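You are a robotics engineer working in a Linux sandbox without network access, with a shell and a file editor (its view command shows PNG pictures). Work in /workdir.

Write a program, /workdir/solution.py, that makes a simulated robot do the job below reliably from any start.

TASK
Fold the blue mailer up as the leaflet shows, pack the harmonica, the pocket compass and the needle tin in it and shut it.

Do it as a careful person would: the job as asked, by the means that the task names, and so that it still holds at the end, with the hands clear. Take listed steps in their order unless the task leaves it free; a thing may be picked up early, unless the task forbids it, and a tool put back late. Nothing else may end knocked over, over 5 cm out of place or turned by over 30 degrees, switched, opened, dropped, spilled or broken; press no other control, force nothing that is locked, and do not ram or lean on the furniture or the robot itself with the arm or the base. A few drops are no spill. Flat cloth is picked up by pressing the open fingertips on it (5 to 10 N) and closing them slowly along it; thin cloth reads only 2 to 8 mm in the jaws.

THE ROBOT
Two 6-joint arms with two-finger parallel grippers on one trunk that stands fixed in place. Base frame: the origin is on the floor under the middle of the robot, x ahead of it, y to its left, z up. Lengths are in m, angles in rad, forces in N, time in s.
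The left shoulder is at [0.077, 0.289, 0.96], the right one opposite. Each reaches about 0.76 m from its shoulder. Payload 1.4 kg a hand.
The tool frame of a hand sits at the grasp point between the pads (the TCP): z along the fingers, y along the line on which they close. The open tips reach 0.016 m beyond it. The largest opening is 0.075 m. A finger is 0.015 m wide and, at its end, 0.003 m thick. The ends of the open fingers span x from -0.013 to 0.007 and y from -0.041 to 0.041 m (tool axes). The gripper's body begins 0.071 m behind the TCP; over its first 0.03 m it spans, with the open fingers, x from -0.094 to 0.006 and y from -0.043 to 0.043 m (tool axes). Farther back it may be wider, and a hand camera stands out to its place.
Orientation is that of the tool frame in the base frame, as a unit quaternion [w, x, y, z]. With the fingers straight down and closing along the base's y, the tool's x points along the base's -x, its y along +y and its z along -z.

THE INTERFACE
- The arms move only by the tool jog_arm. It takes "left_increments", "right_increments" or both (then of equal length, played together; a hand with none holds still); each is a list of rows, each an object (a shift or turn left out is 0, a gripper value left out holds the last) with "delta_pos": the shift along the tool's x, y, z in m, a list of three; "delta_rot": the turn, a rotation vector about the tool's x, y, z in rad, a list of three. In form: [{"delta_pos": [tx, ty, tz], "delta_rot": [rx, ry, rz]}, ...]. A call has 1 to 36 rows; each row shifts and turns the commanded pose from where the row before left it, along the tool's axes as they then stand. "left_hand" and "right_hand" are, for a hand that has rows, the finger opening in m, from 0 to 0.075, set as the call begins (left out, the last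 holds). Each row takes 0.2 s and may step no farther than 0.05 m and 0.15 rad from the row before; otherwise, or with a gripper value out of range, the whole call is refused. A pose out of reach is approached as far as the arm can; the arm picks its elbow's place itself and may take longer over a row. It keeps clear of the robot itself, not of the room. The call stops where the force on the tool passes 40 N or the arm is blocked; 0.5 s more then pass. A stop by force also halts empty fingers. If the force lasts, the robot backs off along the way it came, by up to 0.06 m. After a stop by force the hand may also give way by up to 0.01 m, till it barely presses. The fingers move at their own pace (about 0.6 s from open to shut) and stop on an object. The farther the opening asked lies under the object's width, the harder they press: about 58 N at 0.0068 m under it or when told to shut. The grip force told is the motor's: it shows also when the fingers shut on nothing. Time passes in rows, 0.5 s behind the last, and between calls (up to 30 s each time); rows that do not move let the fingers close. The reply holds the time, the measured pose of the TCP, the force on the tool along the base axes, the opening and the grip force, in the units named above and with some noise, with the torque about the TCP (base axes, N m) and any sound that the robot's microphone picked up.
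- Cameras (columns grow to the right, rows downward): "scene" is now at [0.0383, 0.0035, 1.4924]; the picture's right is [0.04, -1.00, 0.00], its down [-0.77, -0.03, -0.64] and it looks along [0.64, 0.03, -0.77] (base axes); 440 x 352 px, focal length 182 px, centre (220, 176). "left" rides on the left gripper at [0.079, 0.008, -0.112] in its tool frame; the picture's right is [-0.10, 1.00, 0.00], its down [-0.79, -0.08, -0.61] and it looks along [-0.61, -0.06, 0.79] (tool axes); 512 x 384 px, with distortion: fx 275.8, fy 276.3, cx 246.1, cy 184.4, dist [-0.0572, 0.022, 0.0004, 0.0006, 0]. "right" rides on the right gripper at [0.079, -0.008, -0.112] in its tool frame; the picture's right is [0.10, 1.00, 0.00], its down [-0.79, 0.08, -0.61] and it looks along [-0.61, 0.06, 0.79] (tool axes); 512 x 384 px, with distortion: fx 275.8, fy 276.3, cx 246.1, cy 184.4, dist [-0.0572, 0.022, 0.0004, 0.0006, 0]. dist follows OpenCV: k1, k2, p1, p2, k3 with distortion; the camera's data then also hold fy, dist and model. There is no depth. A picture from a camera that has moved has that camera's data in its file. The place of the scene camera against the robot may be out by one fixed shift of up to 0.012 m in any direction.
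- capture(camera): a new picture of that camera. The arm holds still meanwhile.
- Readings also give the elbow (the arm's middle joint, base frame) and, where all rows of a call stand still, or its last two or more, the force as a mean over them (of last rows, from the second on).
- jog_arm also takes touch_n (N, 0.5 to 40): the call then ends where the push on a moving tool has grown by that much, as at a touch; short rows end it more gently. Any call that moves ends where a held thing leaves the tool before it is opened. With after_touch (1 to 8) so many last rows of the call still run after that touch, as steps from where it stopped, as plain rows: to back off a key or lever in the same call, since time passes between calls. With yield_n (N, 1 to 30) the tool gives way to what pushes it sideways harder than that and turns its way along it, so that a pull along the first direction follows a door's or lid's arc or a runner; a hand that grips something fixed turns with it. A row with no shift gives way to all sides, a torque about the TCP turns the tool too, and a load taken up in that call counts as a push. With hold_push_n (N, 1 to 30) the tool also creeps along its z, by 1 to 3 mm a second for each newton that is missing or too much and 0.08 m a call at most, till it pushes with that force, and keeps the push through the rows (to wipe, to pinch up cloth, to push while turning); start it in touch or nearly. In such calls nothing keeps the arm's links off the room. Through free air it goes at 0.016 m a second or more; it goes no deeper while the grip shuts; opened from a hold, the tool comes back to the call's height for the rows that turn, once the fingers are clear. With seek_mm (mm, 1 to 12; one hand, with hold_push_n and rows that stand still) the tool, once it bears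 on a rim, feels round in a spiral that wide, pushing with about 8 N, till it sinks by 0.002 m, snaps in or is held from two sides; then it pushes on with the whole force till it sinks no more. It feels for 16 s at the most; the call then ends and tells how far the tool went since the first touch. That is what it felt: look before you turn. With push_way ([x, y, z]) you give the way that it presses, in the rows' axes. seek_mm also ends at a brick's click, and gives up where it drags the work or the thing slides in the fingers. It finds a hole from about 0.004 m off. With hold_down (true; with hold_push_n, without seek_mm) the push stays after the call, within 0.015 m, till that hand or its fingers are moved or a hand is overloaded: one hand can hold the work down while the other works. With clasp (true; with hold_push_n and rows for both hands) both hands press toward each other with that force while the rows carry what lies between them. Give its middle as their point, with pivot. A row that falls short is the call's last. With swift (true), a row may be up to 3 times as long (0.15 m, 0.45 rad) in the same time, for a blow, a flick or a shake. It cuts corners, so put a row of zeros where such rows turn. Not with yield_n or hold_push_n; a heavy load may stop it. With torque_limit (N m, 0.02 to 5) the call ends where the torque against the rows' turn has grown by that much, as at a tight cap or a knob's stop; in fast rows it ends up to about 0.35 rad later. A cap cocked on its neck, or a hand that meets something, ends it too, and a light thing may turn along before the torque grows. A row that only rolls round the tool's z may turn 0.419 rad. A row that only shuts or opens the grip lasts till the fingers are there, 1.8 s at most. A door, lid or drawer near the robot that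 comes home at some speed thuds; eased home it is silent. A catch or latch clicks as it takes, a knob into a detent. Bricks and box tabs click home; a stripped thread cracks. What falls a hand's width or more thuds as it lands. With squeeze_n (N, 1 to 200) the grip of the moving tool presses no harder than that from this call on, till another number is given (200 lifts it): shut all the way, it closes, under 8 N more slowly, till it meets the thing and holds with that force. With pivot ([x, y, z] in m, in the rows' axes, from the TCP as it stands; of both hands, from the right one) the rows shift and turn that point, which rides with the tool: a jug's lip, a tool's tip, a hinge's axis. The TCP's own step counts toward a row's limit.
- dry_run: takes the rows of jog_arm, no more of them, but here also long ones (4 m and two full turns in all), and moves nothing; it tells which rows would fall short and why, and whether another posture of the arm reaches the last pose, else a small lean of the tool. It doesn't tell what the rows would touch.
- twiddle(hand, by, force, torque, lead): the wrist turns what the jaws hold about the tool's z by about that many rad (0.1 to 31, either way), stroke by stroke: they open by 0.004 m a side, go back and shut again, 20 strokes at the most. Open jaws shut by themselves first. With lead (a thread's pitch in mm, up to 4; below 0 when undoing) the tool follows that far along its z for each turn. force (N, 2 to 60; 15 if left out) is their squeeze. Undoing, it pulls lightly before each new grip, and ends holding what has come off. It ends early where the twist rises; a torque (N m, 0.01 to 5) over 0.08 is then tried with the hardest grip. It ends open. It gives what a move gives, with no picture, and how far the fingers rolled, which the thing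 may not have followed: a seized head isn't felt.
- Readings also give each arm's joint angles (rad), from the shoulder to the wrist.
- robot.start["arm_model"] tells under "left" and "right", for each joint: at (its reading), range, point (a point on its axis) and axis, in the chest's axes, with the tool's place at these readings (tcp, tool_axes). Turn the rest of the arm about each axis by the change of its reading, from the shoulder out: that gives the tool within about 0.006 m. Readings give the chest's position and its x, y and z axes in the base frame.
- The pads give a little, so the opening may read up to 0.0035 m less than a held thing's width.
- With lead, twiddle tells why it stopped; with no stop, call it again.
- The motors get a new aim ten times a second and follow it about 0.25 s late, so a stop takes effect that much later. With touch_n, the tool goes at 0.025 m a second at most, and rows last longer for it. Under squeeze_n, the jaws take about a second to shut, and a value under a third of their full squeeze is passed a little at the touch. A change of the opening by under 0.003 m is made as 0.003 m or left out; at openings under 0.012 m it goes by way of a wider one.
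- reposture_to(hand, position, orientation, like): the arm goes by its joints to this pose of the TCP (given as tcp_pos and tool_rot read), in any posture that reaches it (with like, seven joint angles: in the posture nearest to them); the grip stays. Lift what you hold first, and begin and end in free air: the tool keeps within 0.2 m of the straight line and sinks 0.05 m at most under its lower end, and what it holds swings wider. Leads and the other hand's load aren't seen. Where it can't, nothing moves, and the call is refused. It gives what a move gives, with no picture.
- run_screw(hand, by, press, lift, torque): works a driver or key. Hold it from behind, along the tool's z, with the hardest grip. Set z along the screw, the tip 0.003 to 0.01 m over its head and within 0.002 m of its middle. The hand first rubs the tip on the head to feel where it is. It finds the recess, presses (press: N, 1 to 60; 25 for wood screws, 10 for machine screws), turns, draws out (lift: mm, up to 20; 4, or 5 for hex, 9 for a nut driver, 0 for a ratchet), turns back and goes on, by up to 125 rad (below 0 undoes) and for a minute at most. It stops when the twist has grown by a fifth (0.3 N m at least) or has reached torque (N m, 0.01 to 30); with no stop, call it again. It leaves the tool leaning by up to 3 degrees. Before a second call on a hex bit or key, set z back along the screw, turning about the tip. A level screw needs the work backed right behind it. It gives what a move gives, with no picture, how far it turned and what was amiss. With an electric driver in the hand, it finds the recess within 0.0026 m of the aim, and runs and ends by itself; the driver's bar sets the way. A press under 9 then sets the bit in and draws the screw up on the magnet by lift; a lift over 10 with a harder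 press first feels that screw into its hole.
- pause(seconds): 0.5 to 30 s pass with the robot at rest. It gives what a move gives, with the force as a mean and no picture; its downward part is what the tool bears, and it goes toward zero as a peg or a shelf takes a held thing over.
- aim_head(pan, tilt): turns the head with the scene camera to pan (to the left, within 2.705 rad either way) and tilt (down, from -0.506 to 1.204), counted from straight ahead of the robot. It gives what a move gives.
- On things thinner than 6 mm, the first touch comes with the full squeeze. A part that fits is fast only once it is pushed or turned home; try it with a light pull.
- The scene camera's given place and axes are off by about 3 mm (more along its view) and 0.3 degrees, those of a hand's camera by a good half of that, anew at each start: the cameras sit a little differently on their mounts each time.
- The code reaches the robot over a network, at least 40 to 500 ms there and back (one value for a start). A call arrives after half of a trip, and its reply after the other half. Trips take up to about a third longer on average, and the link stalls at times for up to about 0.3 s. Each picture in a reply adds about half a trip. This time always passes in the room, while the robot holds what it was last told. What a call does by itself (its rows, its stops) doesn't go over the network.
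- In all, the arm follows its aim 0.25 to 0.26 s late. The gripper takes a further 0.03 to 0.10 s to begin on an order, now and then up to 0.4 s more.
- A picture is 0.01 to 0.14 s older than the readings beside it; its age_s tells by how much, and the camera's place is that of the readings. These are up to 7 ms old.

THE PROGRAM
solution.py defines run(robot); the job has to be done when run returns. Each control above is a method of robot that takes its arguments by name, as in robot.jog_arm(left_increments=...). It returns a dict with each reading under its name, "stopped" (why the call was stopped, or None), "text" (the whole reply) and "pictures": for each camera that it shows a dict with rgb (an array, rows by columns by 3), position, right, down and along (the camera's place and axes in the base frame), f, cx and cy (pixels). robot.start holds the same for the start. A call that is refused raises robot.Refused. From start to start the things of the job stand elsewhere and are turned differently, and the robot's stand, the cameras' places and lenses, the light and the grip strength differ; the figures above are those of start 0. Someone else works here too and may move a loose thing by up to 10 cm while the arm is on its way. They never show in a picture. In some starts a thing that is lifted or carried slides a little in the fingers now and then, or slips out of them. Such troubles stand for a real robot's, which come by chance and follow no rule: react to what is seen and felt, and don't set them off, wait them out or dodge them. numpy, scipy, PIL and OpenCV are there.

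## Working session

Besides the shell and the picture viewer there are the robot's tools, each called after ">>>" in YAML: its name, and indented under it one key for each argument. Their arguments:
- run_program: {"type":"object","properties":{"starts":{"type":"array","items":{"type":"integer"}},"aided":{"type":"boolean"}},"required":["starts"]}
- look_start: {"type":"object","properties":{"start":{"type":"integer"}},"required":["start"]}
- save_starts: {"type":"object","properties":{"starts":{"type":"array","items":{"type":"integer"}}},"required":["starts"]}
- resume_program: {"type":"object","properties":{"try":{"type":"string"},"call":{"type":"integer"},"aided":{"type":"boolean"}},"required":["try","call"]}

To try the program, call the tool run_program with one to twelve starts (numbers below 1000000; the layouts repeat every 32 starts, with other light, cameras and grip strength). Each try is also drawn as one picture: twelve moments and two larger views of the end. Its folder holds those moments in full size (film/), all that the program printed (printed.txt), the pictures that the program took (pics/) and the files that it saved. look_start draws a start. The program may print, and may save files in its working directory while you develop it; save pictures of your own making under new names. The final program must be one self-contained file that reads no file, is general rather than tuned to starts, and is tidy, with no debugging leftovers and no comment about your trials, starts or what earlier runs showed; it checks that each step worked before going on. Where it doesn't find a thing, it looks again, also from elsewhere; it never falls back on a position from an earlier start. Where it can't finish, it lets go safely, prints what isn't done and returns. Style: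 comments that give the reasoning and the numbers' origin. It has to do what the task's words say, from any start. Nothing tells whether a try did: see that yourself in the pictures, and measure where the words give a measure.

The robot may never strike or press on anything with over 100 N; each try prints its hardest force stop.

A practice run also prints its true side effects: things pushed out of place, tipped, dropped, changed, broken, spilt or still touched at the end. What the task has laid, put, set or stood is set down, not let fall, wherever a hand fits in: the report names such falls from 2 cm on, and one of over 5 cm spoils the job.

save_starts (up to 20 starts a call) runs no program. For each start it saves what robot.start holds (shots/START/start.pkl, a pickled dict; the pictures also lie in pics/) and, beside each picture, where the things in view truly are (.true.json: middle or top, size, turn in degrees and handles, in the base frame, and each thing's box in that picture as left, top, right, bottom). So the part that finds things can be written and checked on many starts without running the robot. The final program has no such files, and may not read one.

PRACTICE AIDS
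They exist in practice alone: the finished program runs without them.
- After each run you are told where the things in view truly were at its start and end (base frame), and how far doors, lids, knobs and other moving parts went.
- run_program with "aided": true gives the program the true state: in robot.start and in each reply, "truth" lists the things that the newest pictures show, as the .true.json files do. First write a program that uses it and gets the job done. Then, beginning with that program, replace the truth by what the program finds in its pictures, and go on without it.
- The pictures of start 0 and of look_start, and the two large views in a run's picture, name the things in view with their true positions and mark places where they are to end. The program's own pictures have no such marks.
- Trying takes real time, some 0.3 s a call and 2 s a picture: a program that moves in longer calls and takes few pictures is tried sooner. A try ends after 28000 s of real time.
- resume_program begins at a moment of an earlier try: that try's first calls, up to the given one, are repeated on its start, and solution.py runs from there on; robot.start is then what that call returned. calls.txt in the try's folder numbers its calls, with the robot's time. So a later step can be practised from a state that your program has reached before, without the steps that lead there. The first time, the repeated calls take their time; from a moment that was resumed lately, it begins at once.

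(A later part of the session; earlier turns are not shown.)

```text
truly, parts that move: blue mailer right front ear turns from 90 (shut) to 0 (open) degrees: -0 at the start, -18.1 to 148 on the way, 89.4 at the end; blue mailer left front ear turns from 90 (shut) to 0 (open) degrees: -0 at the start, -18.1 to 147.8 on the way, 89.4 at the end; blue mailer front wall turns from 90 (shut) to 0 (open) degrees: 0 at the start, -0.1 to 143 on the way, 89.2 at the end; blue mailer right inner wall turns from 90 (shut) to 0 (open) degrees: -0 at the start, -0 to 111.8 on the way, 87.1 at the end; blue mailer right wall top turns from 90 (shut) to 0 (open) degrees: -0 at the start, -0.1 to 99.2 on the way, 92.2 at the end; blue mailer right outer wall turns from 90 (shut) to 0 (open) degrees: -0 at the start, -0 to 90.4 on the way, 89.6 at the end; blue mailer left outer wall turns from 90 (shut) to 0 (open) degrees: -0 at the start, -0 to 90.4 on the way, 89.6 at the end; blue mailer left wall top turns from 90 (shut) to 0 (open) degrees: -0 at the start, -0 to 99.7 on the way, 93.5 at the end
The mailer is folded, packed and shut.

start 165: the program ran to its end; ended at 1666 s after 1328 calls; force stops 0; side effects: none; picture: runs/091_start165/film.png
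truly, at the start (base frame, m): blue mailer middle [0.454, -0.012, 0.741], turned -37.0 degrees; harmonica middle [0.422, -0.254, 0.748], turned 62.0 degrees; blue mailer inside top [0.456, -0.008, 0.743], turned -37.0 degrees; pocket compass middle [0.555, -0.207, 0.748], turned -112.0 degrees; needle tin middle [0.378, 0.35, 0.748], turned 15.0 degrees; blue mailer left inner wall middle [0.303, 0.102, 0.741], turned to -0.0 degrees (shut 90.0, open 0.0); blue mailer left wall top middle [0.33, 0.081, 0.741], turned to -0.0 degrees (shut 90.0, open 0.0); blue mailer left outer wall middle [0.358, 0.06, 0.741], turned to -0.0 degrees (shut 90.0, open 0.0); blue mailer left back ear middle [0.417, 0.118, 0.741], turned to 0.0 degrees (shut 90.0, open 0.0); blue mailer left front ear middle [0.319, -0.012, 0.741], turned to -0.0 degrees (shut 90.0, open 0.0); blue mailer left lid wing middle [0.472, 0.18, 0.741], turned to 0.0 degrees (shut 90.0, open 0.0); blue mailer front wall middle [0.404, -0.078, 0.741], turned to 0.0 degrees (shut 90.0, open 0.0); blue mailer back wall middle [0.504, 0.055, 0.741], turned to -0.0 degrees (shut 90.0, open 0.0); blue mailer lid middle [0.552, 0.12, 0.741], turned to -0.0 degrees (shut 90.0, open 0.0); blue mailer right front ear middle [0.491, -0.141, 0.741], turned to -0.0 degrees (shut 90.0, open 0.0); blue mailer tuck flap middle [0.599, 0.182, 0.741], turned to -0.0 degrees (shut 90.0, open 0.0)
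truly, at the end (base frame, m): blue mailer left wall top middle [0.432, 0.132, 0.804], turned to 92.6 degrees (shut 90.0, open 0.0); blue mailer left outer wall middle [0.432, 0.135, 0.773], turned to 89.6 degrees (shut 90.0, open 0.0); blue mailer left inner wall middle [0.432, 0.128, 0.774], turned to 86.7 degrees (shut 90.0, open 0.0); blue mailer left lid wing middle [0.433, 0.12, 0.78], turned to 100.6 degrees (shut 90.0, open 0.0); blue mailer front wall middle [0.376, 0.05, 0.773], turned to 89.2 degrees (shut 90.0, open 0.0); copper shield can middle [0.355, -0.62, 0.773], turned -90.0 degrees; blue mailer lid middle [0.428, 0.047, 0.802], turned to 91.5 degrees (shut 90.0, open 0.0); blue mailer tuck flap middle [0.379, 0.049, 0.772], turned to 88.1 degrees (shut 90.0, open 0.0); blue mailer right wall top middle [0.423, -0.038, 0.804], turned to 92.4 degrees (shut 90.0, open 0.0); blue mailer right outer wall middle [0.423, -0.041, 0.773], turned to 89.6 degrees (shut 90.0, open 0.0); blue mailer right inner wall middle [0.423, -0.034, 0.774], turned to 86.9 degrees (shut 90.0, open 0.0); blue mailer right lid wing middle [0.425, -0.028, 0.779], turned to 94.1 degrees (shut 90.0, open 0.0); blue mailer back wall middle [0.478, 0.044, 0.773], turned to 91.2 degrees (shut 90.0, open 0.0); silvered amplifier tube middle [0.477, -0.632, 0.79], turned -90.0 degrees; silvered amplifier tube middle [0.543, -0.599, 0.79], turned -90.0 degrees; copper shield can middle [0.355, -0.71, 0.773], turned -90.0 degrees
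truly, parts that move: blue mailer left inner wall turns from 90 (shut) to 0 (open) degrees: -0 at the start, -0.1 to 110.1 on the way, 86.7 at the end; blue mailer left wall top turns from 90 (shut) to 0 (open) degrees: -0 at the start, -0.1 to 99.6 on the way, 92.6 at the end; blue mailer left outer wall turns from 90 (shut) to 0 (open) degrees: -0 at the start, -0 to 90.4 on the way, 89.6 at the end; blue mailer left back ear turns from 90 (shut) to 0 (open) degrees: 0 at the start, -20.4 to 145.3 on the way, 89.5 at the end; blue mailer left front ear turns from 90 (shut) to 0 (open) degrees: -0 at the start, -28.5 to 150.9 on the way, 89.4 at the end; blue mailer left lid wing turns from 90 (shut) to 0 (open) degrees: 0 at the start, 0 to 172 on the way, 100.6 at the end; blue mailer front wall turns from 90 (shut) to 0 (open) degrees: 0 at the start, 0 to 147.2 on the way, 89.2 at the end; blue mailer back wall turns from 90 (shut) to 0 (open) degrees: -0 at the start, -0.1 to 143.7 on the way, 91.2 at the end
The mailer is folded, packed and shut.

start 166: the program ran to its end; ended at 1821 s after 1506 calls; force stops 3, the hardest at 40 N; side effects: none; picture: runs/091_start166/film.png
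truly, at the start (base frame, m): blue mailer middle [0.488, -0.032, 0.741], turned -156.0 degrees; harmonica middle [0.371, -0.204, 0.748], turned 18.0 degrees; blue mailer inside top [0.49, -0.036, 0.743], turned -156.0 degrees; pocket compass middle [0.561, -0.352, 0.748], turned -64.0 degrees; needle tin middle [0.396, 0.155, 0.748], turned -142.0 degrees; blue mailer right front ear middle [0.356, -0.003, 0.741], turned to -0.0 degrees (shut 90.0, open 0.0); blue mailer right inner wall middle [0.316, -0.111, 0.741], turned to -0.0 degrees (shut 90.0, open 0.0); blue mailer right wall top middle [0.347, -0.097, 0.741], turned to -0.0 degrees (shut 90.0, open 0.0); blue mailer front wall middle [0.454, 0.043, 0.741], turned to 0.0 degrees (shut 90.0, open 0.0); blue mailer right outer wall middle [0.379, -0.082, 0.741], turned to -0.0 degrees (shut 90.0, open 0.0); blue mailer right back ear middle [0.424, -0.151, 0.741], turned to 0.0 degrees (shut 90.0, open 0.0); blue mailer right lid wing middle [0.465, -0.223, 0.741], turned to 0.0 degrees (shut 90.0, open 0.0); blue mailer left front ear middle [0.552, 0.086, 0.741], turned to -0.0 degrees (shut 90.0, open 0.0); blue mailer back wall middle [0.522, -0.108, 0.741], turned to -0.0 degrees (shut 90.0, open 0.0); blue mailer lid middle [0.556, -0.182, 0.741], turned to -0.0 degrees (shut 90.0, open 0.0); blue mailer left outer wall middle [0.597, 0.017, 0.741], turned to -0.0 degrees (shut 90.0, open 0.0)
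truly, at the end (base frame, m): blue mailer middle [0.431, -0.04, 0.741], turned -84.0 degrees; harmonica middle [0.358, -0.437, 0.748], turned -25.0 degrees; blue mailer inside top [0.435, -0.04, 0.743], turned -84.0 degrees; pocket compass middle [0.561, -0.352, 0.748], turned -64.0 degrees; needle tin middle [0.577, 0.25, 0.748], turned 174.0 degrees; blue mailer right wall top middle [0.44, -0.125, 0.804], turned to 93.8 degrees (shut 90.0, open 0.0); blue mailer right lid wing middle [0.496, -0.134, 0.854], turned to -0.0 degrees (shut 90.0, open 0.0); blue mailer right outer wall middle [0.44, -0.128, 0.773], turned to 89.6 degrees (shut 90.0, open 0.0); blue mailer left inner wall middle [0.41, 0.148, 0.743], turned to 0.4 degrees (shut 90.0, open 0.0); blue mailer right inner wall middle [0.44, -0.121, 0.773], turned to 85.5 degrees (shut 90.0, open 0.0); copper shield can middle [0.405, -0.57, 0.773], turned -90.0 degrees; blue mailer left wall top middle [0.414, 0.114, 0.742], turned to 0.6 degrees (shut 90.0, open 0.0); blue mailer left lid wing middle [0.475, 0.065, 0.854], turned to -1.2 degrees (shut 90.0, open 0.0); blue mailer tuck flap middle [0.484, -0.034, 0.931], turned to 17.8 degrees (shut 90.0, open 0.0); blue mailer front wall middle [0.38, -0.046, 0.773], turned to 90.3 degrees (shut 90.0, open 0.0); blue mailer left outer wall middle [0.418, 0.079, 0.742], turned to 0.4 degrees (shut 90.0, open 0.0)
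truly, parts that move: blue mailer right front ear turns from 90 (shut) to 0 (open) degrees: -0 at the start, -27.7 to 149.6 on the way, 89.4 at the end; blue mailer right inner wall turns from 90 (shut) to 0 (open) degrees: -0 at the start, -0 to 111.1 on the way, 85.5 at the end; blue mailer right wall top turns from 90 (shut) to 0 (open) degrees: -0 at the start, -0.1 to 99.6 on the way, 93.8 at the end; blue mailer front wall turns from 90 (shut) to 0 (open) degrees: 0 at the start, 0 to 146.4 on the way, 90.3 at the end; blue mailer right outer wall turns from 90 (shut) to 0 (open) degrees: -0 at the start, -0 to 90.4 on the way, 89.6 at the end; blue mailer right back ear turns from 90 (shut) to 0 (open) degrees: 0 at the start, -27.3 to 143.3 on the way, 89.4 at the end; blue mailer right lid wing turns from 90 (shut) to 0 (open) degrees: 0 at the start, 0 to 0.3 on the way, -0 at the end; blue mailer left front ear turns from 90 (shut) to 0 (open) degrees: -0 at the start, -27.7 to 144.4 on the way, 85.4 at the end
Gave up on rolling the right side in: the right side has not clicked home.
Not done: rolling the right side in, rolling the left side in, packing the harmonica, packing the pocket compass, packing the needle tin, folding the left lid wing, folding the right lid wing, folding the tuck flap, shutting the lid.

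start 168: the program ran to its end; ended at 1950 s after 1338 calls; force stops 1, the hardest at 40 N; side effects: none; picture: runs/091_start168/film.png
truly, at the start (base frame, m): blue mailer middle [0.359, 0.073, 0.741], turned -116.0 degrees; harmonica middle [0.427, -0.227, 0.748], turned 0.0 degrees; blue mailer inside top [0.363, 0.071, 0.743], turned -116.0 degrees; pocket compass middle [0.369, -0.34, 0.748], turned 133.0 degrees; needle tin middle [0.305, 0.317, 0.748], turned -153.0 degrees; blue mailer front wall middle [0.285, 0.11, 0.741], turned to 0.0 degrees (shut 90.0, open 0.0); blue mailer left front ear middle [0.334, 0.206, 0.741], turned to -0.0 degrees (shut 90.0, open 0.0); blue mailer left outer wall middle [0.412, 0.181, 0.741], turned to -0.0 degrees (shut 90.0, open 0.0); blue mailer right front ear middle [0.239, 0.013, 0.741], turned to -0.0 degrees (shut 90.0, open 0.0); blue mailer left wall top middle [0.428, 0.212, 0.741], turned to -0.0 degrees (shut 90.0, open 0.0); blue mailer back wall middle [0.434, 0.036, 0.741], turned to -0.0 degrees (shut 90.0, open 0.0); blue mailer right outer wall middle [0.306, -0.035, 0.741], turned to -0.0 degrees (shut 90.0, open 0.0); blue mailer right inner wall middle [0.276, -0.096, 0.741], turned to -0.0 degrees (shut 90.0, open 0.0); blue mailer left back ear middle [0.48, 0.133, 0.741], turned to 0.0 degrees (shut 90.0, open 0.0); blue mailer right wall top middle [0.291, -0.066, 0.741], turned to -0.0 degrees (shut 90.0, open 0.0); blue mailer left inner wall middle [0.443, 0.242, 0.741], turned to -0.0 degrees (shut 90.0, open 0.0)
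truly, at the end (base frame, m): copper shield can middle [0.355, -0.52, 0.773], turned -90.0 degrees; blue mailer left wall top middle [0.427, 0.135, 0.804], turned to 93.1 degrees (shut 90.0, open 0.0); blue mailer left outer wall middle [0.427, 0.139, 0.773], turned to 89.6 degrees (shut 90.0, open 0.0); blue mailer left inner wall middle [0.427, 0.131, 0.773], turned to 86.2 degrees (shut 90.0, open 0.0); blue mailer left lid wing middle [0.429, 0.122, 0.78], turned to 102.0 degrees (shut 90.0, open 0.0); silvered amplifier tube middle [0.477, -0.532, 0.79], turned -90.0 degrees; silvered amplifier tube middle [0.543, -0.499, 0.79], turned -90.0 degrees; copper shield can middle [0.355, -0.61, 0.773], turned -90.0 degrees; blue mailer lid middle [0.427, 0.05, 0.802], turned to 91.5 degrees (shut 90.0, open 0.0); blue mailer front wall middle [0.375, 0.05, 0.773], turned to 89.2 degrees (shut 90.0, open 0.0); blue mailer tuck flap middle [0.378, 0.05, 0.772], turned to 88.1 degrees (shut 90.0, open 0.0); blue mailer right wall top middle [0.427, -0.035, 0.804], turned to 92.2 degrees (shut 90.0, open 0.0); amber detector tube middle [0.477, -0.598, 0.79], turned -90.0 degrees; blue mailer right outer wall middle [0.427, -0.038, 0.773], turned to 89.6 degrees (shut 90.0, open 0.0); silvered amplifier tube middle [0.543, -0.565, 0.79], turned -90.0 degrees; tube holder middle [0.51, -0.565, 0.748], turned -90.0 degrees
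truly, parts that move: blue mailer front wall turns from 90 (shut) to 0 (open) degrees: 0 at the start, 0 to 147.2 on the way, 89.2 at the end; blue mailer left front ear turns from 90 (shut) to 0 (open) degrees: -0 at the start, -28.3 to 146.8 on the way, 89.4 at the end; blue mailer left outer wall turns from 90 (shut) to 0 (open) degrees: -0 at the start, -0 to 90.4 on the way, 89.6 at the end; blue mailer right front ear turns from 90 (shut) to 0 (open) degrees: -0 at the start, -28.3 to 143.4 on the way, 89.4 at the end; blue mailer left wall top turns from 90 (shut) to 0 (open) degrees: -0 at the start, -0 to 99.7 on the way, 93.1 at the end; blue mailer back wall turns from 90 (shut) to 0 (open) degrees: -0 at the start, -0.1 to 147.3 on the way, 91.2 at the end; blue mailer right outer wall turns from 90 (shut) to 0 (open) degrees: -0 at the start, -0 to 90.4 on the way, 89.6 at the end; blue mailer right inner wall turns from 90 (shut) to 0 (open) degrees: -0 at the start, -0.1 to 110.1 on the way, 87.1 at the end
The mailer is folded, packed and shut.

start 172: the program ran to its end; ended at 1784 s after 1329 calls; force stops 0; side effects: none; picture: runs/091_start172/film.png
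truly, at the start (base frame, m): blue mailer middle [0.476, -0.004, 0.741], turned -138.0 degrees; harmonica middle [0.5, -0.299, 0.748], turned 115.0 degrees; blue mailer inside top [0.479, -0.007, 0.743], turned -138.0 degrees; pocket compass middle [0.403, -0.316, 0.748], turned -62.0 degrees; needle tin middle [0.422, 0.387, 0.748], turned 76.0 degrees; blue mailer right front ear middle [0.341, -0.016, 0.741], turned to -0.0 degrees (shut 90.0, open 0.0); blue mailer front wall middle [0.42, 0.057, 0.741], turned to 0.0 degrees (shut 90.0, open 0.0); blue mailer right outer wall middle [0.387, -0.085, 0.741], turned to -0.0 degrees (shut 90.0, open 0.0); blue mailer left front ear middle [0.501, 0.129, 0.741], turned to -0.0 degrees (shut 90.0, open 0.0); blue mailer right inner wall middle [0.336, -0.131, 0.741], turned to -0.0 degrees (shut 90.0, open 0.0); blue mailer right wall top middle [0.361, -0.108, 0.741], turned to -0.0 degrees (shut 90.0, open 0.0); blue mailer left outer wall middle [0.565, 0.077, 0.741], turned to -0.0 degrees (shut 90.0, open 0.0); blue mailer right back ear middle [0.451, -0.137, 0.741], turned to 0.0 degrees (shut 90.0, open 0.0); blue mailer back wall middle [0.532, -0.066, 0.741], turned to -0.0 degrees (shut 90.0, open 0.0); blue mailer left wall top middle [0.591, 0.1, 0.741], turned to -0.0 degrees (shut 90.0, open 0.0); blue mailer left inner wall middle [0.616, 0.123, 0.741], turned to -0.0 degrees (shut 90.0, open 0.0)
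truly, at the end (base frame, m): blue mailer left wall top middle [0.418, 0.131, 0.804], turned to 93.7 degrees (shut 90.0, open 0.0); blue mailer left outer wall middle [0.418, 0.134, 0.773], turned to 89.6 degrees (shut 90.0, open 0.0); blue mailer left inner wall middle [0.418, 0.127, 0.773], turned to 85.6 degrees (shut 90.0, open 0.0); blue mailer left lid wing middle [0.419, 0.118, 0.78], turned to 101.8 degrees (shut 90.0, open 0.0); copper shield can middle [0.455, -0.57, 0.773], turned -90.0 degrees; blue mailer lid middle [0.417, 0.046, 0.802], turned to 91.5 degrees (shut 90.0, open 0.0); blue mailer front wall middle [0.365, 0.046, 0.773], turned to 89.2 degrees (shut 90.0, open 0.0); blue mailer tuck flap middle [0.368, 0.046, 0.772], turned to 88.1 degrees (shut 90.0, open 0.0); blue mailer right wall top middle [0.416, -0.039, 0.804], turned to 92.3 degrees (shut 90.0, open 0.0); blue mailer right outer wall middle [0.416, -0.043, 0.773], turned to 89.6 degrees (shut 90.0, open 0.0); blue mailer right inner wall middle [0.416, -0.035, 0.774], turned to 87.0 degrees (shut 90.0, open 0.0); blue mailer right lid wing middle [0.418, -0.028, 0.779], turned to 97.0 degrees (shut 90.0, open 0.0); blue mailer back wall middle [0.468, 0.045, 0.773], turned to 91.2 degrees (shut 90.0, open 0.0); copper shield can middle [0.455, -0.66, 0.773], turned -90.0 degrees; silvered amplifier tube middle [0.577, -0.582, 0.79], turned -90.0 degrees; silvered amplifier tube middle [0.643, -0.549, 0.79], turned -90.0 degrees
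truly, parts that move: blue mailer right front ear turns from 90 (shut) to 0 (open) degrees: -0 at the start, -27.4 to 144.3 on the way, 89.4 at the end; blue mailer front wall turns from 90 (shut) to 0 (open) degrees: 0 at the start, 0 to 146.3 on the way, 89.2 at the end; blue mailer right outer wall turns from 90 (shut) to 0 (open) degrees: -0 at the start, -0 to 90.4 on the way, 89.6 at the end; blue mailer left front ear turns from 90 (shut) to 0 (open) degrees: -0 at the start, -27.4 to 147.7 on the way, 89.4 at the end; blue mailer right inner wall turns from 90 (shut) to 0 (open) degrees: -0 at the start, -0 to 110.3 on the way, 87 at the end; blue mailer right wall top turns from 90 (shut) to 0 (open) degrees: -0 at the start, -0.1 to 99.6 on the way, 92.3 at the end; blue mailer left outer wall turns from 90 (shut) to 0 (open) degrees: -0 at the start, -0.3 to 90.4 on the way, 89.6 at the end; blue mailer right back ear turns from 90 (shut) to 0 (open) degrees: 0 at the start, -26.2 to 144.5 on the way, 89.4 at the end
The mailer is folded, packed and shut.

start 175: the program ran to its end; ended at 2201 s after 1529 calls; force stops 0; side effects: none; picture: runs/091_start175/film.png
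truly, at the start (base frame, m): blue mailer middle [0.447, -0.031, 0.741], turned 114.0 degrees; harmonica middle [0.502, -0.357, 0.748], turned 116.0 degrees; blue mailer inside top [0.443, -0.033, 0.743], turned 114.0 degrees; pocket compass middle [0.395, -0.366, 0.748], turned -18.0 degrees; needle tin middle [0.592, 0.126, 0.748], turned 149.0 degrees; blue mailer right lid wing middle [0.256, -0.007, 0.741], turned to 0.0 degrees (shut 90.0, open 0.0); blue mailer right back ear middle [0.328, 0.033, 0.741], turned to 0.0 degrees (shut 90.0, open 0.0); blue mailer right wall top middle [0.383, 0.11, 0.741], turned to -0.0 degrees (shut 90.0, open 0.0); blue mailer right outer wall middle [0.398, 0.078, 0.741], turned to -0.0 degrees (shut 90.0, open 0.0); blue mailer right inner wall middle [0.369, 0.141, 0.741], turned to -0.0 degrees (shut 90.0, open 0.0); blue mailer lid middle [0.297, -0.099, 0.741], turned to -0.0 degrees (shut 90.0, open 0.0); blue mailer back wall middle [0.371, -0.065, 0.741], turned to -0.0 degrees (shut 90.0, open 0.0); blue mailer left lid wing middle [0.338, -0.19, 0.741], turned to 0.0 degrees (shut 90.0, open 0.0); blue mailer tuck flap middle [0.226, -0.131, 0.741], turned to -0.0 degrees (shut 90.0, open 0.0); blue mailer left back ear middle [0.417, -0.163, 0.741], turned to 0.0 degrees (shut 90.0, open 0.0); blue mailer right front ear middle [0.477, 0.1, 0.741], turned to -0.0 degrees (shut 90.0, open 0.0)
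truly, at the end (base frame, m): blue mailer left wall top middle [0.414, 0.139, 0.804], turned to 93.1 degrees (shut 90.0, open 0.0); blue mailer left outer wall middle [0.414, 0.142, 0.773], turned to 89.6 degrees (shut 90.0, open 0.0); blue mailer left inner wall middle [0.414, 0.135, 0.773], turned to 86.2 degrees (shut 90.0, open 0.0); blue mailer left lid wing middle [0.415, 0.126, 0.78], turned to 102.0 degrees (shut 90.0, open 0.0); copper shield can middle [0.355, -0.57, 0.773], turned -90.0 degrees; blue mailer lid middle [0.413, 0.054, 0.802], turned to 91.5 degrees (shut 90.0, open 0.0); blue mailer front wall middle [0.361, 0.055, 0.773], turned to 89.2 degrees (shut 90.0, open 0.0); blue mailer tuck flap middle [0.364, 0.055, 0.772], turned to 88.1 degrees (shut 90.0, open 0.0); blue mailer right wall top middle [0.411, -0.031, 0.804], turned to 92.4 degrees (shut 90.0, open 0.0); silvered amplifier tube middle [0.477, -0.582, 0.79], turned -90.0 degrees; blue mailer right outer wall middle [0.411, -0.035, 0.773], turned to 89.6 degrees (shut 90.0, open 0.0); blue mailer right inner wall middle [0.411, -0.027, 0.774], turned to 87.0 degrees (shut 90.0, open 0.0); silvered amplifier tube middle [0.543, -0.549, 0.79], turned -90.0 degrees; blue mailer back wall middle [0.463, 0.053, 0.773], turned to 91.2 degrees (shut 90.0, open 0.0); blue mailer right lid wing middle [0.412, -0.018, 0.78], turned to 101.9 degrees (shut 90.0, open 0.0); copper shield can middle [0.355, -0.66, 0.773], turned -90.0 degrees
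truly, parts that move: blue mailer right lid wing turns from 90 (shut) to 0 (open) degrees: 0 at the start, -0.5 to 171.5 on the way, 101.9 at the end; blue mailer right back ear turns from 90 (shut) to 0 (open) degrees: 0 at the start, -25.5 to 144 on the way, 89.4 at the end; blue mailer right wall top turns from 90 (shut) to 0 (open) degrees: -0 at the start, -0.2 to 99.5 on the way, 92.4 at the end; blue mailer right outer wall turns from 90 (shut) to 0 (open) degrees: -0 at the start, -0 to 90.4 on the way, 89.6 at the end; blue mailer right inner wall turns from 90 (shut) to 0 (open) degrees: -0 at the start, -0 to 109.9 on the way, 87 at the end; blue mailer lid turns from 90 (shut) to 0 (open) degrees: -0 at the start, -18.8 to 91.5 on the way, 91.5 at the end; blue mailer back wall turns from 90 (shut) to 0 (open) degrees: -0 at the start, -0 to 145.6 on the way, 91.2 at the end; blue mailer left lid wing turns from 90 (shut) to 0 (open) degrees: 0 at the start, 0 to 172 on the way, 102 at the end
The mailer is folded, packed and shut.

start 179: the program ran to its end; ended at 1632 s after 1296 calls; force stops 0; side effects: none; picture: runs/091_start179/film.png
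truly, at the start (base frame, m): blue mailer middle [0.413, 0.085, 0.741], turned -124.0 degrees; harmonica middle [0.311, -0.19, 0.748], turned 82.0 degrees; blue mailer inside top [0.416, 0.083, 0.743], turned -124.0 degrees; pocket compass middle [0.374, -0.354, 0.748], turned 139.0 degrees; needle tin middle [0.313, 0.383, 0.748], turned 140.0 degrees; blue mailer right inner wall middle [0.308, -0.072, 0.741], turned to -0.0 degrees (shut 90.0, open 0.0); blue mailer front wall middle [0.344, 0.131, 0.741], turned to 0.0 degrees (shut 90.0, open 0.0); blue mailer right wall top middle [0.327, -0.044, 0.741], turned to -0.0 degrees (shut 90.0, open 0.0); blue mailer right front ear middle [0.285, 0.041, 0.741], turned to -0.0 degrees (shut 90.0, open 0.0); blue mailer right outer wall middle [0.346, -0.015, 0.741], turned to -0.0 degrees (shut 90.0, open 0.0); blue mailer left front ear middle [0.405, 0.22, 0.741], turned to -0.0 degrees (shut 90.0, open 0.0); blue mailer right back ear middle [0.421, -0.05, 0.741], turned to 0.0 degrees (shut 90.0, open 0.0); blue mailer left outer wall middle [0.479, 0.185, 0.741], turned to -0.0 degrees (shut 90.0, open 0.0); blue mailer back wall middle [0.482, 0.039, 0.741], turned to -0.0 degrees (shut 90.0, open 0.0); blue mailer left wall top middle [0.499, 0.214, 0.741], turned to -0.0 degrees (shut 90.0, open 0.0); blue mailer right lid wing middle [0.494, -0.09, 0.741], turned to 0.0 degrees (shut 90.0, open 0.0)
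truly, at the end (base frame, m): blue mailer left wall top middle [0.418, 0.136, 0.804], turned to 92.9 degrees (shut 90.0, open 0.0); blue mailer left outer wall middle [0.418, 0.139, 0.773], turned to 89.6 degrees (shut 90.0, open 0.0); blue mailer left inner wall middle [0.418, 0.132, 0.774], turned to 86.4 degrees (shut 90.0, open 0.0); blue mailer left lid wing middle [0.419, 0.123, 0.78], turned to 102.9 degrees (shut 90.0, open 0.0); copper shield can middle [0.355, -0.57, 0.773], turned -90.0 degrees; blue mailer lid middle [0.416, 0.051, 0.802], turned to 91.5 degrees (shut 90.0, open 0.0); blue mailer front wall middle [0.364, 0.052, 0.773], turned to 89.2 degrees (shut 90.0, open 0.0); blue mailer tuck flap middle [0.367, 0.052, 0.772], turned to 88.1 degrees (shut 90.0, open 0.0); silvered amplifier tube middle [0.477, -0.582, 0.79], turned -90.0 degrees; blue mailer right wall top middle [0.413, -0.034, 0.804], turned to 92.6 degrees (shut 90.0, open 0.0); blue mailer right outer wall middle [0.413, -0.038, 0.773], turned to 89.6 degrees (shut 90.0, open 0.0); silvered amplifier tube middle [0.543, -0.549, 0.79], turned -90.0 degrees; blue mailer back wall middle [0.466, 0.049, 0.773], turned to 91.2 degrees (shut 90.0, open 0.0); blue mailer right inner wall middle [0.413, -0.031, 0.774], turned to 86.7 degrees (shut 90.0, open 0.0); blue mailer right lid wing middle [0.415, -0.022, 0.78], turned to 101.4 degrees (shut 90.0, open 0.0); copper shield can middle [0.355, -0.66, 0.773], turned -90.0 degrees
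truly, parts that move: blue mailer right inner wall turns from 90 (shut) to 0 (open) degrees: -0 at the start, -0 to 110.9 on the way, 86.7 at the end; blue mailer front wall turns from 90 (shut) to 0 (open) degrees: 0 at the start, 0 to 145 on the way, 89.2 at the end; blue mailer right wall top turns from 90 (shut) to 0 (open) degrees: -0 at the start, -0.2 to 99.3 on the way, 92.6 at the end; blue mailer right front ear turns from 90 (shut) to 0 (open) degrees: -0 at the start, -23.7 to 143.9 on the way, 89.4 at the end; blue mailer right outer wall turns from 90 (shut) to 0 (open) degrees: -0 at the start, -0 to 90.4 on the way, 89.6 at the end; blue mailer left front ear turns from 90 (shut) to 0 (open) degrees: -0 at the start, -23.7 to 146.3 on the way, 89.4 at the end; blue mailer right back ear turns from 90 (shut) to 0 (open) degrees: 0 at the start, -27.9 to 144.4 on the way, 89.4 at the end; blue mailer left outer wall turns from 90 (shut) to 0 (open) degrees: -0 at the start, -0 to 90.4 on the way, 89.6 at the end
The mailer is folded, packed and shut.

start 182: the program ran to its end; ended at 1801 s after 1319 calls; force stops 1, the hardest at 40 N; side effects: none; picture: runs/091_start182/film.png
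truly, at the start (base frame, m): blue mailer middle [0.545, 0.051, 0.741], turned 40.0 degrees; harmonica middle [0.507, -0.228, 0.748], turned 153.0 degrees; blue mailer inside top [0.542, 0.054, 0.743], turned 40.0 degrees; pocket compass middle [0.629, -0.239, 0.748], turned 42.0 degrees; needle tin middle [0.386, 0.346, 0.748], turned 67.0 degrees; blue mailer left lid wing middle [0.362, 0.111, 0.741], turned to 0.0 degrees (shut 90.0, open 0.0); blue mailer tuck flap middle [0.388, 0.235, 0.741], turned to -0.0 degrees (shut 90.0, open 0.0); blue mailer left back ear middle [0.41, 0.043, 0.741], turned to 0.0 degrees (shut 90.0, open 0.0); blue mailer lid middle [0.438, 0.176, 0.741], turned to -0.0 degrees (shut 90.0, open 0.0); blue mailer back wall middle [0.491, 0.114, 0.741], turned to -0.0 degrees (shut 90.0, open 0.0); blue mailer left outer wall middle [0.453, -0.027, 0.741], turned to -0.0 degrees (shut 90.0, open 0.0); blue mailer left wall top middle [0.427, -0.049, 0.741], turned to -0.0 degrees (shut 90.0, open 0.0); blue mailer left inner wall middle [0.401, -0.071, 0.741], turned to -0.0 degrees (shut 90.0, open 0.0); blue mailer right lid wing middle [0.515, 0.241, 0.741], turned to 0.0 degrees (shut 90.0, open 0.0); copper shield can middle [0.455, -0.57, 0.773], turned -90.0 degrees; blue mailer right back ear middle [0.574, 0.183, 0.741], turned to 0.0 degrees (shut 90.0, open 0.0)
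truly, at the end (base frame, m): blue mailer left wall top middle [0.435, 0.138, 0.804], turned to 93.0 degrees (shut 90.0, open 0.0); blue mailer left outer wall middle [0.436, 0.142, 0.773], turned to 89.6 degrees (shut 90.0, open 0.0); blue mailer left inner wall middle [0.435, 0.135, 0.773], turned to 86.3 degrees (shut 90.0, open 0.0); blue mailer left lid wing middle [0.437, 0.126, 0.78], turned to 100.5 degrees (shut 90.0, open 0.0); copper shield can middle [0.455, -0.57, 0.773], turned -90.0 degrees; blue mailer front wall middle [0.381, 0.055, 0.773], turned to 89.2 degrees (shut 90.0, open 0.0); blue mailer lid middle [0.433, 0.053, 0.802], turned to 91.5 degrees (shut 90.0, open 0.0); blue mailer right wall top middle [0.431, -0.032, 0.804], turned to 92.0 degrees (shut 90.0, open 0.0); blue mailer right outer wall middle [0.431, -0.035, 0.773], turned to 89.6 degrees (shut 90.0, open 0.0); blue mailer right inner wall middle [0.431, -0.028, 0.774], turned to 87.3 degrees (shut 90.0, open 0.0); blue mailer right lid wing middle [0.432, -0.02, 0.779], turned to 99.1 degrees (shut 90.0, open 0.0); blue mailer back wall middle [0.484, 0.052, 0.773], turned to 91.2 degrees (shut 90.0, open 0.0); copper shield can middle [0.455, -0.66, 0.773], turned -90.0 degrees; silvered amplifier tube middle [0.577, -0.582, 0.79], turned -90.0 degrees; silvered amplifier tube middle [0.643, -0.549, 0.79], turned -90.0 degrees
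truly, parts that move: blue mailer left lid wing turns from 90 (shut) to 0 (open) degrees: 0 at the start, -0.2 to 170.6 on the way, 100.5 at the end; blue mailer tuck flap turns from 90 (shut) to 0 (open) degrees: -0 at the start, -0 to 115.3 on the way, 88.1 at the end; blue mailer left back ear turns from 90 (shut) to 0 (open) degrees: 0 at the start, -25.1 to 148.2 on the way, 89.5 at the end; blue mailer lid turns from 90 (shut) to 0 (open) degrees: -0 at the start, -17.8 to 91.5 on the way, 91.5 at the end; blue mailer back wall turns from 90 (shut) to 0 (open) degrees: -0 at the start, -0 to 145.4 on the way, 91.2 at the end; blue mailer left outer wall turns from 90 (shut) to 0 (open) degrees: -0 at the start, -0.4 to 90.4 on the way, 89.6 at the end; blue mailer left wall top turns from 90 (shut) to 0 (open) degrees: -0 at the start, -0.1 to 99.6 on the way, 93 at the end; blue mailer left inner wall turns from 90 (shut) to 0 (open) degrees: -0 at the start, -0.1 to 112.5 on the way, 86.3 at the end
The mailer is folded, packed and shut.

start 186: the program ran to its end; ended at 1989 s after 1528 calls; force stops 4, the hardest at 40 N; side effects: none; picture: runs/091_start186/film.png
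truly, at the start (base frame, m): blue mailer middle [0.319, -0.001, 0.741], turned -107.0 degrees; harmonica middle [0.417, -0.311, 0.748], turned -56.0 degrees; blue mailer inside top [0.323, -0.002, 0.743], turned -107.0 degrees; pocket compass middle [0.513, -0.225, 0.748], turned 54.0 degrees; needle tin middle [0.251, 0.203, 0.748], turned -41.0 degrees; blue mailer front wall middle [0.24, 0.024, 0.741], turned to 0.0 degrees (shut 90.0, open 0.0); blue mailer right back ear middle [0.365, -0.127, 0.741], turned to 0.0 degrees (shut 90.0, open 0.0); blue mailer right inner wall middle [0.263, -0.181, 0.741], turned to -0.0 degrees (shut 90.0, open 0.0); blue mailer left front ear middle [0.273, 0.126, 0.741], turned to -0.0 degrees (shut 90.0, open 0.0); blue mailer right wall top middle [0.273, -0.148, 0.741], turned to -0.0 degrees (shut 90.0, open 0.0); blue mailer right outer wall middle [0.283, -0.115, 0.741], turned to -0.0 degrees (shut 90.0, open 0.0); blue mailer left outer wall middle [0.355, 0.114, 0.741], turned to -0.0 degrees (shut 90.0, open 0.0); blue mailer right lid wing middle [0.446, -0.145, 0.741], turned to 0.0 degrees (shut 90.0, open 0.0); blue mailer left wall top middle [0.365, 0.147, 0.741], turned to -0.0 degrees (shut 90.0, open 0.0); blue mailer right front ear middle [0.209, -0.079, 0.741], turned to -0.0 degrees (shut 90.0, open 0.0); blue mailer back wall middle [0.398, -0.025, 0.741], turned to -0.0 degrees (shut 90.0, open 0.0)
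truly, at the end (base frame, m): blue mailer middle [0.47, -0.064, 0.741], turned -70.0 degrees; harmonica middle [0.41, -0.471, 0.748], turned -25.0 degrees; blue mailer inside top [0.473, -0.062, 0.743], turned -70.0 degrees; pocket compass middle [0.575, -0.311, 0.748], turned 43.0 degrees; needle tin middle [0.34, 0.394, 0.748], turned 19.0 degrees; blue mailer right wall top middle [0.499, -0.144, 0.804], turned to 94.4 degrees (shut 90.0, open 0.0); blue mailer left inner wall middle [0.404, 0.113, 0.743], turned to 0.1 degrees (shut 90.0, open 0.0); blue mailer right inner wall middle [0.498, -0.14, 0.773], turned to 84.9 degrees (shut 90.0, open 0.0); blue mailer front wall middle [0.421, -0.082, 0.773], turned to 89.4 degrees (shut 90.0, open 0.0); blue mailer right lid wing middle [0.557, -0.138, 0.854], turned to -0.0 degrees (shut 90.0, open 0.0); copper shield can middle [0.305, -0.62, 0.773], turned -90.0 degrees; blue mailer left lid wing middle [0.488, 0.05, 0.854], turned to 0.1 degrees (shut 90.0, open 0.0); blue mailer left wall top middle [0.416, 0.081, 0.742], turned to 0.1 degrees (shut 90.0, open 0.0); blue mailer tuck flap middle [0.523, -0.044, 0.931], turned to 17.7 degrees (shut 90.0, open 0.0); silvered amplifier tube middle [0.427, -0.632, 0.79], turned -90.0 degrees; silvered amplifier tube middle [0.493, -0.599, 0.79], turned -90.0 degrees
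truly, parts that move: blue mailer front wall turns from 90 (shut) to 0 (open) degrees: 0 at the start, 0 to 146.9 on the way, 89.4 at the end; blue mailer right back ear turns from 90 (shut) to 0 (open) degrees: 0 at the start, -27.9 to 143.7 on the way, 89.5 at the end; blue mailer right inner wall turns from 90 (shut) to 0 (open) degrees: -0 at the start, -0 to 112.1 on the way, 84.9 at the end; blue mailer left front ear turns from 90 (shut) to 0 (open) degrees: -0 at the start, -27.9 to 148.1 on the way, 79.4 at the end; blue mailer right wall top turns from 90 (shut) to 0 (open) degrees: -0 at the start, -0.1 to 99.3 on the way, 94.4 at the end; blue mailer right outer wall turns from 90 (shut) to 0 (open) degrees: -0 at the start, -0 to 90.4 on the way, 89.6 at the end; blue mailer left outer wall turns from 90 (shut) to 0 (open) degrees: -0 at the start, -0 to 3.7 on the way, 0.5 at the end; blue mailer right lid wing turns from 90 (shut) to 0 (open) degrees: 0 at the start, -0.1 to 0.3 on the way, -0 at the end
Gave up on rolling the right side in: an arm could not follow its path.
Not done: rolling the right side in, rolling the left side in, packing the harmonica, packing the pocket compass, packing the needle tin, folding the left lid wing, folding the right lid wing, folding the tuck flap, shutting the lid.

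start 191: the program ran to its end; ended at 1809 s after 1382 calls; force stops 0; side effects: none; picture: runs/091_start191/film.png
truly, at the start (base frame, m): blue mailer middle [0.4, 0.094, 0.741], turned -42.0 degrees; harmonica middle [0.25, -0.187, 0.748], turned 60.0 degrees; blue mailer inside top [0.402, 0.097, 0.743], turned -42.0 degrees; pocket compass middle [0.405, -0.269, 0.748], turned 145.0 degrees; needle tin middle [0.352, 0.325, 0.748], turned 23.0 degrees; blue mailer left outer wall middle [0.311, 0.175, 0.741], turned to -0.0 degrees (shut 90.0, open 0.0); blue mailer left back ear middle [0.374, 0.227, 0.741], turned to 0.0 degrees (shut 90.0, open 0.0); blue mailer left wall top middle [0.285, 0.198, 0.741], turned to -0.0 degrees (shut 90.0, open 0.0); blue mailer back wall middle [0.455, 0.156, 0.741], turned to -0.0 degrees (shut 90.0, open 0.0); blue mailer left inner wall middle [0.259, 0.221, 0.741], turned to -0.0 degrees (shut 90.0, open 0.0); blue mailer left front ear middle [0.265, 0.106, 0.741], turned to -0.0 degrees (shut 90.0, open 0.0); blue mailer front wall middle [0.344, 0.033, 0.741], turned to 0.0 degrees (shut 90.0, open 0.0); blue mailer left lid wing middle [0.435, 0.283, 0.741], turned to 0.0 degrees (shut 90.0, open 0.0); blue mailer lid middle [0.51, 0.216, 0.741], turned to -0.0 degrees (shut 90.0, open 0.0); blue mailer right back ear middle [0.534, 0.083, 0.741], turned to 0.0 degrees (shut 90.0, open 0.0); blue mailer right outer wall middle [0.489, 0.014, 0.741], turned to -0.0 degrees (shut 90.0, open 0.0)
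truly, at the end (base frame, m): blue mailer left wall top middle [0.393, 0.141, 0.804], turned to 93.6 degrees (shut 90.0, open 0.0); copper shield can middle [0.305, -0.52, 0.773], turned -90.0 degrees; blue mailer left outer wall middle [0.393, 0.144, 0.773], turned to 89.6 degrees (shut 90.0, open 0.0); blue mailer left inner wall middle [0.393, 0.137, 0.773], turned to 85.8 degrees (shut 90.0, open 0.0); blue mailer left lid wing middle [0.395, 0.127, 0.78], turned to 102.6 degrees (shut 90.0, open 0.0); silvered amplifier tube middle [0.427, -0.532, 0.79], turned -90.0 degrees; silvered amplifier tube middle [0.493, -0.499, 0.79], turned -90.0 degrees; blue mailer lid middle [0.394, 0.055, 0.802], turned to 91.5 degrees (shut 90.0, open 0.0); blue mailer front wall middle [0.342, 0.055, 0.773], turned to 89.2 degrees (shut 90.0, open 0.0); copper shield can middle [0.305, -0.61, 0.773], turned -90.0 degrees; amber detector tube middle [0.427, -0.598, 0.79], turned -90.0 degrees; silvered amplifier tube middle [0.493, -0.565, 0.79], turned -90.0 degrees; blue mailer right wall top middle [0.394, -0.03, 0.804], turned to 92.4 degrees (shut 90.0, open 0.0); blue mailer back wall middle [0.445, 0.056, 0.773], turned to 91.2 degrees (shut 90.0, open 0.0); tube holder middle [0.46, -0.565, 0.748], turned -90.0 degrees; blue mailer right outer wall middle [0.394, -0.033, 0.773], turned to 89.6 degrees (shut 90.0, open 0.0)
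truly, parts that move: blue mailer left outer wall turns from 90 (shut) to 0 (open) degrees: -0 at the start, -2.3 to 90.4 on the way, 89.6 at the end; blue mailer left back ear turns from 90 (shut) to 0 (open) degrees: 0 at the start, -30.4 to 147.9 on the way, 89.5 at the end; blue mailer left wall top turns from 90 (shut) to 0 (open) degrees: -0 at the start, -0.7 to 98.4 on the way, 93.6 at the end; blue mailer back wall turns from 90 (shut) to 0 (open) degrees: -0 at the start, -0 to 147.6 on the way, 91.2 at the end; blue mailer left inner wall turns from 90 (shut) to 0 (open) degrees: -0 at the start, -0.4 to 111.6 on the way, 85.8 at the end; blue mailer left front ear turns from 90 (shut) to 0 (open) degrees: -0 at the start, -27.9 to 146.5 on the way, 89.4 at the end; blue mailer front wall turns from 90 (shut) to 0 (open) degrees: 0 at the start, 0 to 146.9 on the way, 89.2 at the end; blue mailer left lid wing turns from 90 (shut) to 0 (open) degrees: 0 at the start, 0 to 172 on the way, 102.6 at the end
The mailer is folded, packed and shut.
```

```bash
cd /workdir; grep -n "def fold_side" -A95 dev/q_job.py; diff old/dev14/q_job.py dev/q_job.py
```

```text
97:    def fold_side(self, arm):
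98-        """Roll a side over its ears. The other hand holds its own back ear, or its own side once that is rolled.
99-        A side that stands square by itself at the start of a further try has latched unheard."""
100-        holder, outer = self.body.other(arm), arm.hand + ' outer wall'
101-        second = holder.hand + ' outer wall' in self.fast
102-        standing = all(abs(self.box.folds[name] - 90) < 15 for name in side_of(arm.hand))
103-        if self.again and self.box.folds[outer] < 25:   # ears that stick out by 20 degrees keep the side down
104-            for side in [arm] if second else [arm, holder]:
105-                self.fold_ears(side)
106-        elif self.again and not second and self.strayed():   # an ear is too limp to steer the mailer by
107-            self.pinch(holder, FRONT, *self.front_grip(holder))
108-            self.move_to(holder, self.lengthwise)
109-            self.let_go(holder)
110-        if second:
111-            self.pinch_side(holder)
112-            self.move_to(holder, self.lengthwise)
113-        else:
114-            self.pinch_ear(holder)
115-        self.press_down(holder)
116-        if self.box.folds[outer] < 25:
117-            self.tilt_up(arm, outer, (0, 203 * arm.side), 88, pitch=15, holder=holder)
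118-        if not second:
119-            self.true_front(arm)
120-        clicked = self.roll_in(arm)
121-        self.let_go(holder)
122-        if not clicked and not standing:
123-            self.box = self.box.folded(dict(zip(side_of(arm.hand), SIDE_REST)))
124-            raise Trouble('the %s side has not clicked home' % arm.hand)
125-        self.check(outer, 78)
126-        self.box = self.box.folded(dict.fromkeys([FRONT, BACK, *ears_of(arm.hand)], 90))
127-        self.fast.update(side_of(arm.hand), ears_of(arm.hand), [FRONT, BACK] if second else [])
128-
129-    def put_in(self, thing, *place):
130-        """Pack a thing; first bring the mailer back by one of its sides if it has strayed."""
131-        self.aside(*self.arms)
132-        self.measure()
133-        if self.strayed():
134-            holder = self.left if self.box.y > self.lengthwise[1] else self.right
135-            self.pinch_side(holder)
136-            self.move_to(holder, self.lengthwise)
137-            self.let_go(holder, back=0.09)
138-            self.aside(holder)
139-            self.measure()
140-        self.pack(thing, *place)
141-
142-    def fold_wing(self, arm):
143-        holder, name = self.body.other(arm), arm.hand + ' lid wing'
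144-        if self.box.folds[name] < 65:
145-            self.pinch_tuck(holder)
146-            self.push_flap(arm, name)
147-            self.check(name, 65)
148-            self.let_go(holder)
149-
150-    def fold_tuck(self):
151-        """The left hand draws the mailer by the flap to where it is to be shut, and bends the flap there."""
152-        left, right = self.arms
153-        self.pinch_tuck(left, np.clip(self.box.folds[TUCK], 16, 45))
154-        self.move_to(left, self.closing, rounds=0)
155-        self.back_up(right)
156-        self.bend_tuck(left)
157-        self.let_go(left)
158-        self.aside(left)
159-        self.measure()
160-
161-    def shut(self):
162-        """A lid whose flap has stayed outside springs back to 55 degrees or less. A mailer that has strayed out of
163-        the left wrist's range while its lid stood open is fetched back by the tuck flap."""
164-        left, right = self.arms
165-        if self.box.folds[LID] < 15 and np.linalg.norm(self.box.state()[:2] - self.closing[:2]) > 0.025:
166-            self.fold_tuck()
167-        if self.box.folds[LID] < 65:
168-            self.box = self.box.folded({TUCK: TUCK_REST})
169-            self.back_up(right)
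170-            self.close_lid(left)
171-            self.aside(left, right)
172-            self.check(LID, 65)
173-        self.press_lid(left)
174-        self.aside(left)
175-        self.check(LID, 78)
176-
177-    def steps(self):
178-        """What each step is to do, the creases that a failed try may leave anywhere, and the call. The harmonica
179-        lies along the back wall, the compass and the tin side by side in front of it."""
180-        (left, right), (harmonica, compass, tin) = self.arms, self.things
181-        return [('finding the blank and the things', [], self.take_stock),
182-                ('laying the blank out', [], self.lay_out),
183-                ('raising the front wall', [FRONT], self.start_front),
184-                ('folding the back wall', [BACK, LID, TUCK], self.fold_back),
185-                ('folding the front wall', [FRONT], self.fold_front),
186-                ('folding the right ears', ears_of('right'), self.fold_ears, right),
187-                ('folding the left ears', ears_of('left'), self.fold_ears, left),
188-                ('rolling the right side in', side_of('right'), self.fold_side, right),
189-                ('rolling the left side in', side_of('left'), self.fold_side, left),
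190-                ('packing the harmonica', [], self.put_in, harmonica, 23, 0, 12, 19),
191-                ('packing the pocket compass', [], self.put_in, compass, -18, -26, 22),
192-                ('packing the needle tin', [], self.put_in, tin, -18, 30, 22),
19a20,24
>     def strayed(self):
>         """Whether the mailer has left the place where both hands reach into it."""
>         away = self.box.state()[:3] - self.lengthwise
>         return np.linalg.norm(away[:2]) > 0.03 or abs(away[2]) > 10
> 
94c99
<         A side that stands by itself at the start of a further try has latched unheard."""
---
>         A side that stands square by itself at the start of a further try has latched unheard."""
96c101,102
<         second, standing = holder.hand + ' outer wall' in self.fast, self.box.folds[outer] > 84
---
>         second = holder.hand + ' outer wall' in self.fast
>         standing = all(abs(self.box.folds[name] - 90) < 15 for name in side_of(arm.hand))
99a106,109
>         elif self.again and not second and self.strayed():   # an ear is too limp to steer the mailer by
>             self.pinch(holder, FRONT, *self.front_grip(holder))
>             self.move_to(holder, self.lengthwise)
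>             self.let_go(holder)
112d121
<         self.check(outer, 78)
113a123
>             self.box = self.box.folded(dict(zip(side_of(arm.hand), SIDE_REST)))
114a125
>         self.check(outer, 78)
119c130
<         """Pack a thing; first bring the mailer back if it has strayed from where both hands reach into it."""
---
>         """Pack a thing; first bring the mailer back by one of its sides if it has strayed."""
122,124c133,134
<         away = self.box.state()[:3] - self.lengthwise
<         if np.linalg.norm(away[:2]) > 0.03 or abs(away[2]) > 10:
<             holder = self.left if away[1] > 0 else self.right
---
>         if self.strayed():
>             holder = self.left if self.box.y > self.lengthwise[1] else self.right
```

```bash
cd /workdir; for s in 166 186; do echo == $s; cat runs/091_start$s/printed.txt | tail -30; grep -n -i "click" runs/091_start$s/calls.txt | head -20; wc -l runs/091_start$s/calls.txt; ls runs/091_start$s/pics | tail -40 | grep png; done
```

```text
== 166
Gave up on rolling the right side in: the right side has not clicked home.
Not done: rolling the right side in, rolling the left side in, packing the harmonica, packing the pocket compass, packing the needle tin, folding the left lid wing, folding the right lid wing, folding the tuck flap, shutting the lid.
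1506 runs/091_start166/calls.txt
856_left.png
857_right.png
866_scene.png
867_left.png
868_right.png
922_scene.png
923_left.png
924_right.png
928_scene.png
929_left.png
930_right.png
951_scene.png
952_left.png
953_right.png
969_scene.png
970_left.png
971_right.png
980_scene.png
981_left.png
982_right.png
== 186
Gave up on rolling the right side in: an arm could not follow its path.
Not done: rolling the right side in, rolling the left side in, packing the harmonica, packing the pocket compass, packing the needle tin, folding the left lid wing, folding the right lid wing, folding the tuck flap, shutting the lid.
1528 runs/091_start186/calls.txt
884_left.png
885_right.png
938_scene.png
939_left.png
940_right.png
944_scene.png
945_left.png
946_right.png
961_scene.png
962_left.png
963_right.png
967_scene.png
968_left.png
969_right.png
977_scene.png
978_left.png
979_right.png
983_scene.png
984_left.png
985_right.png
```

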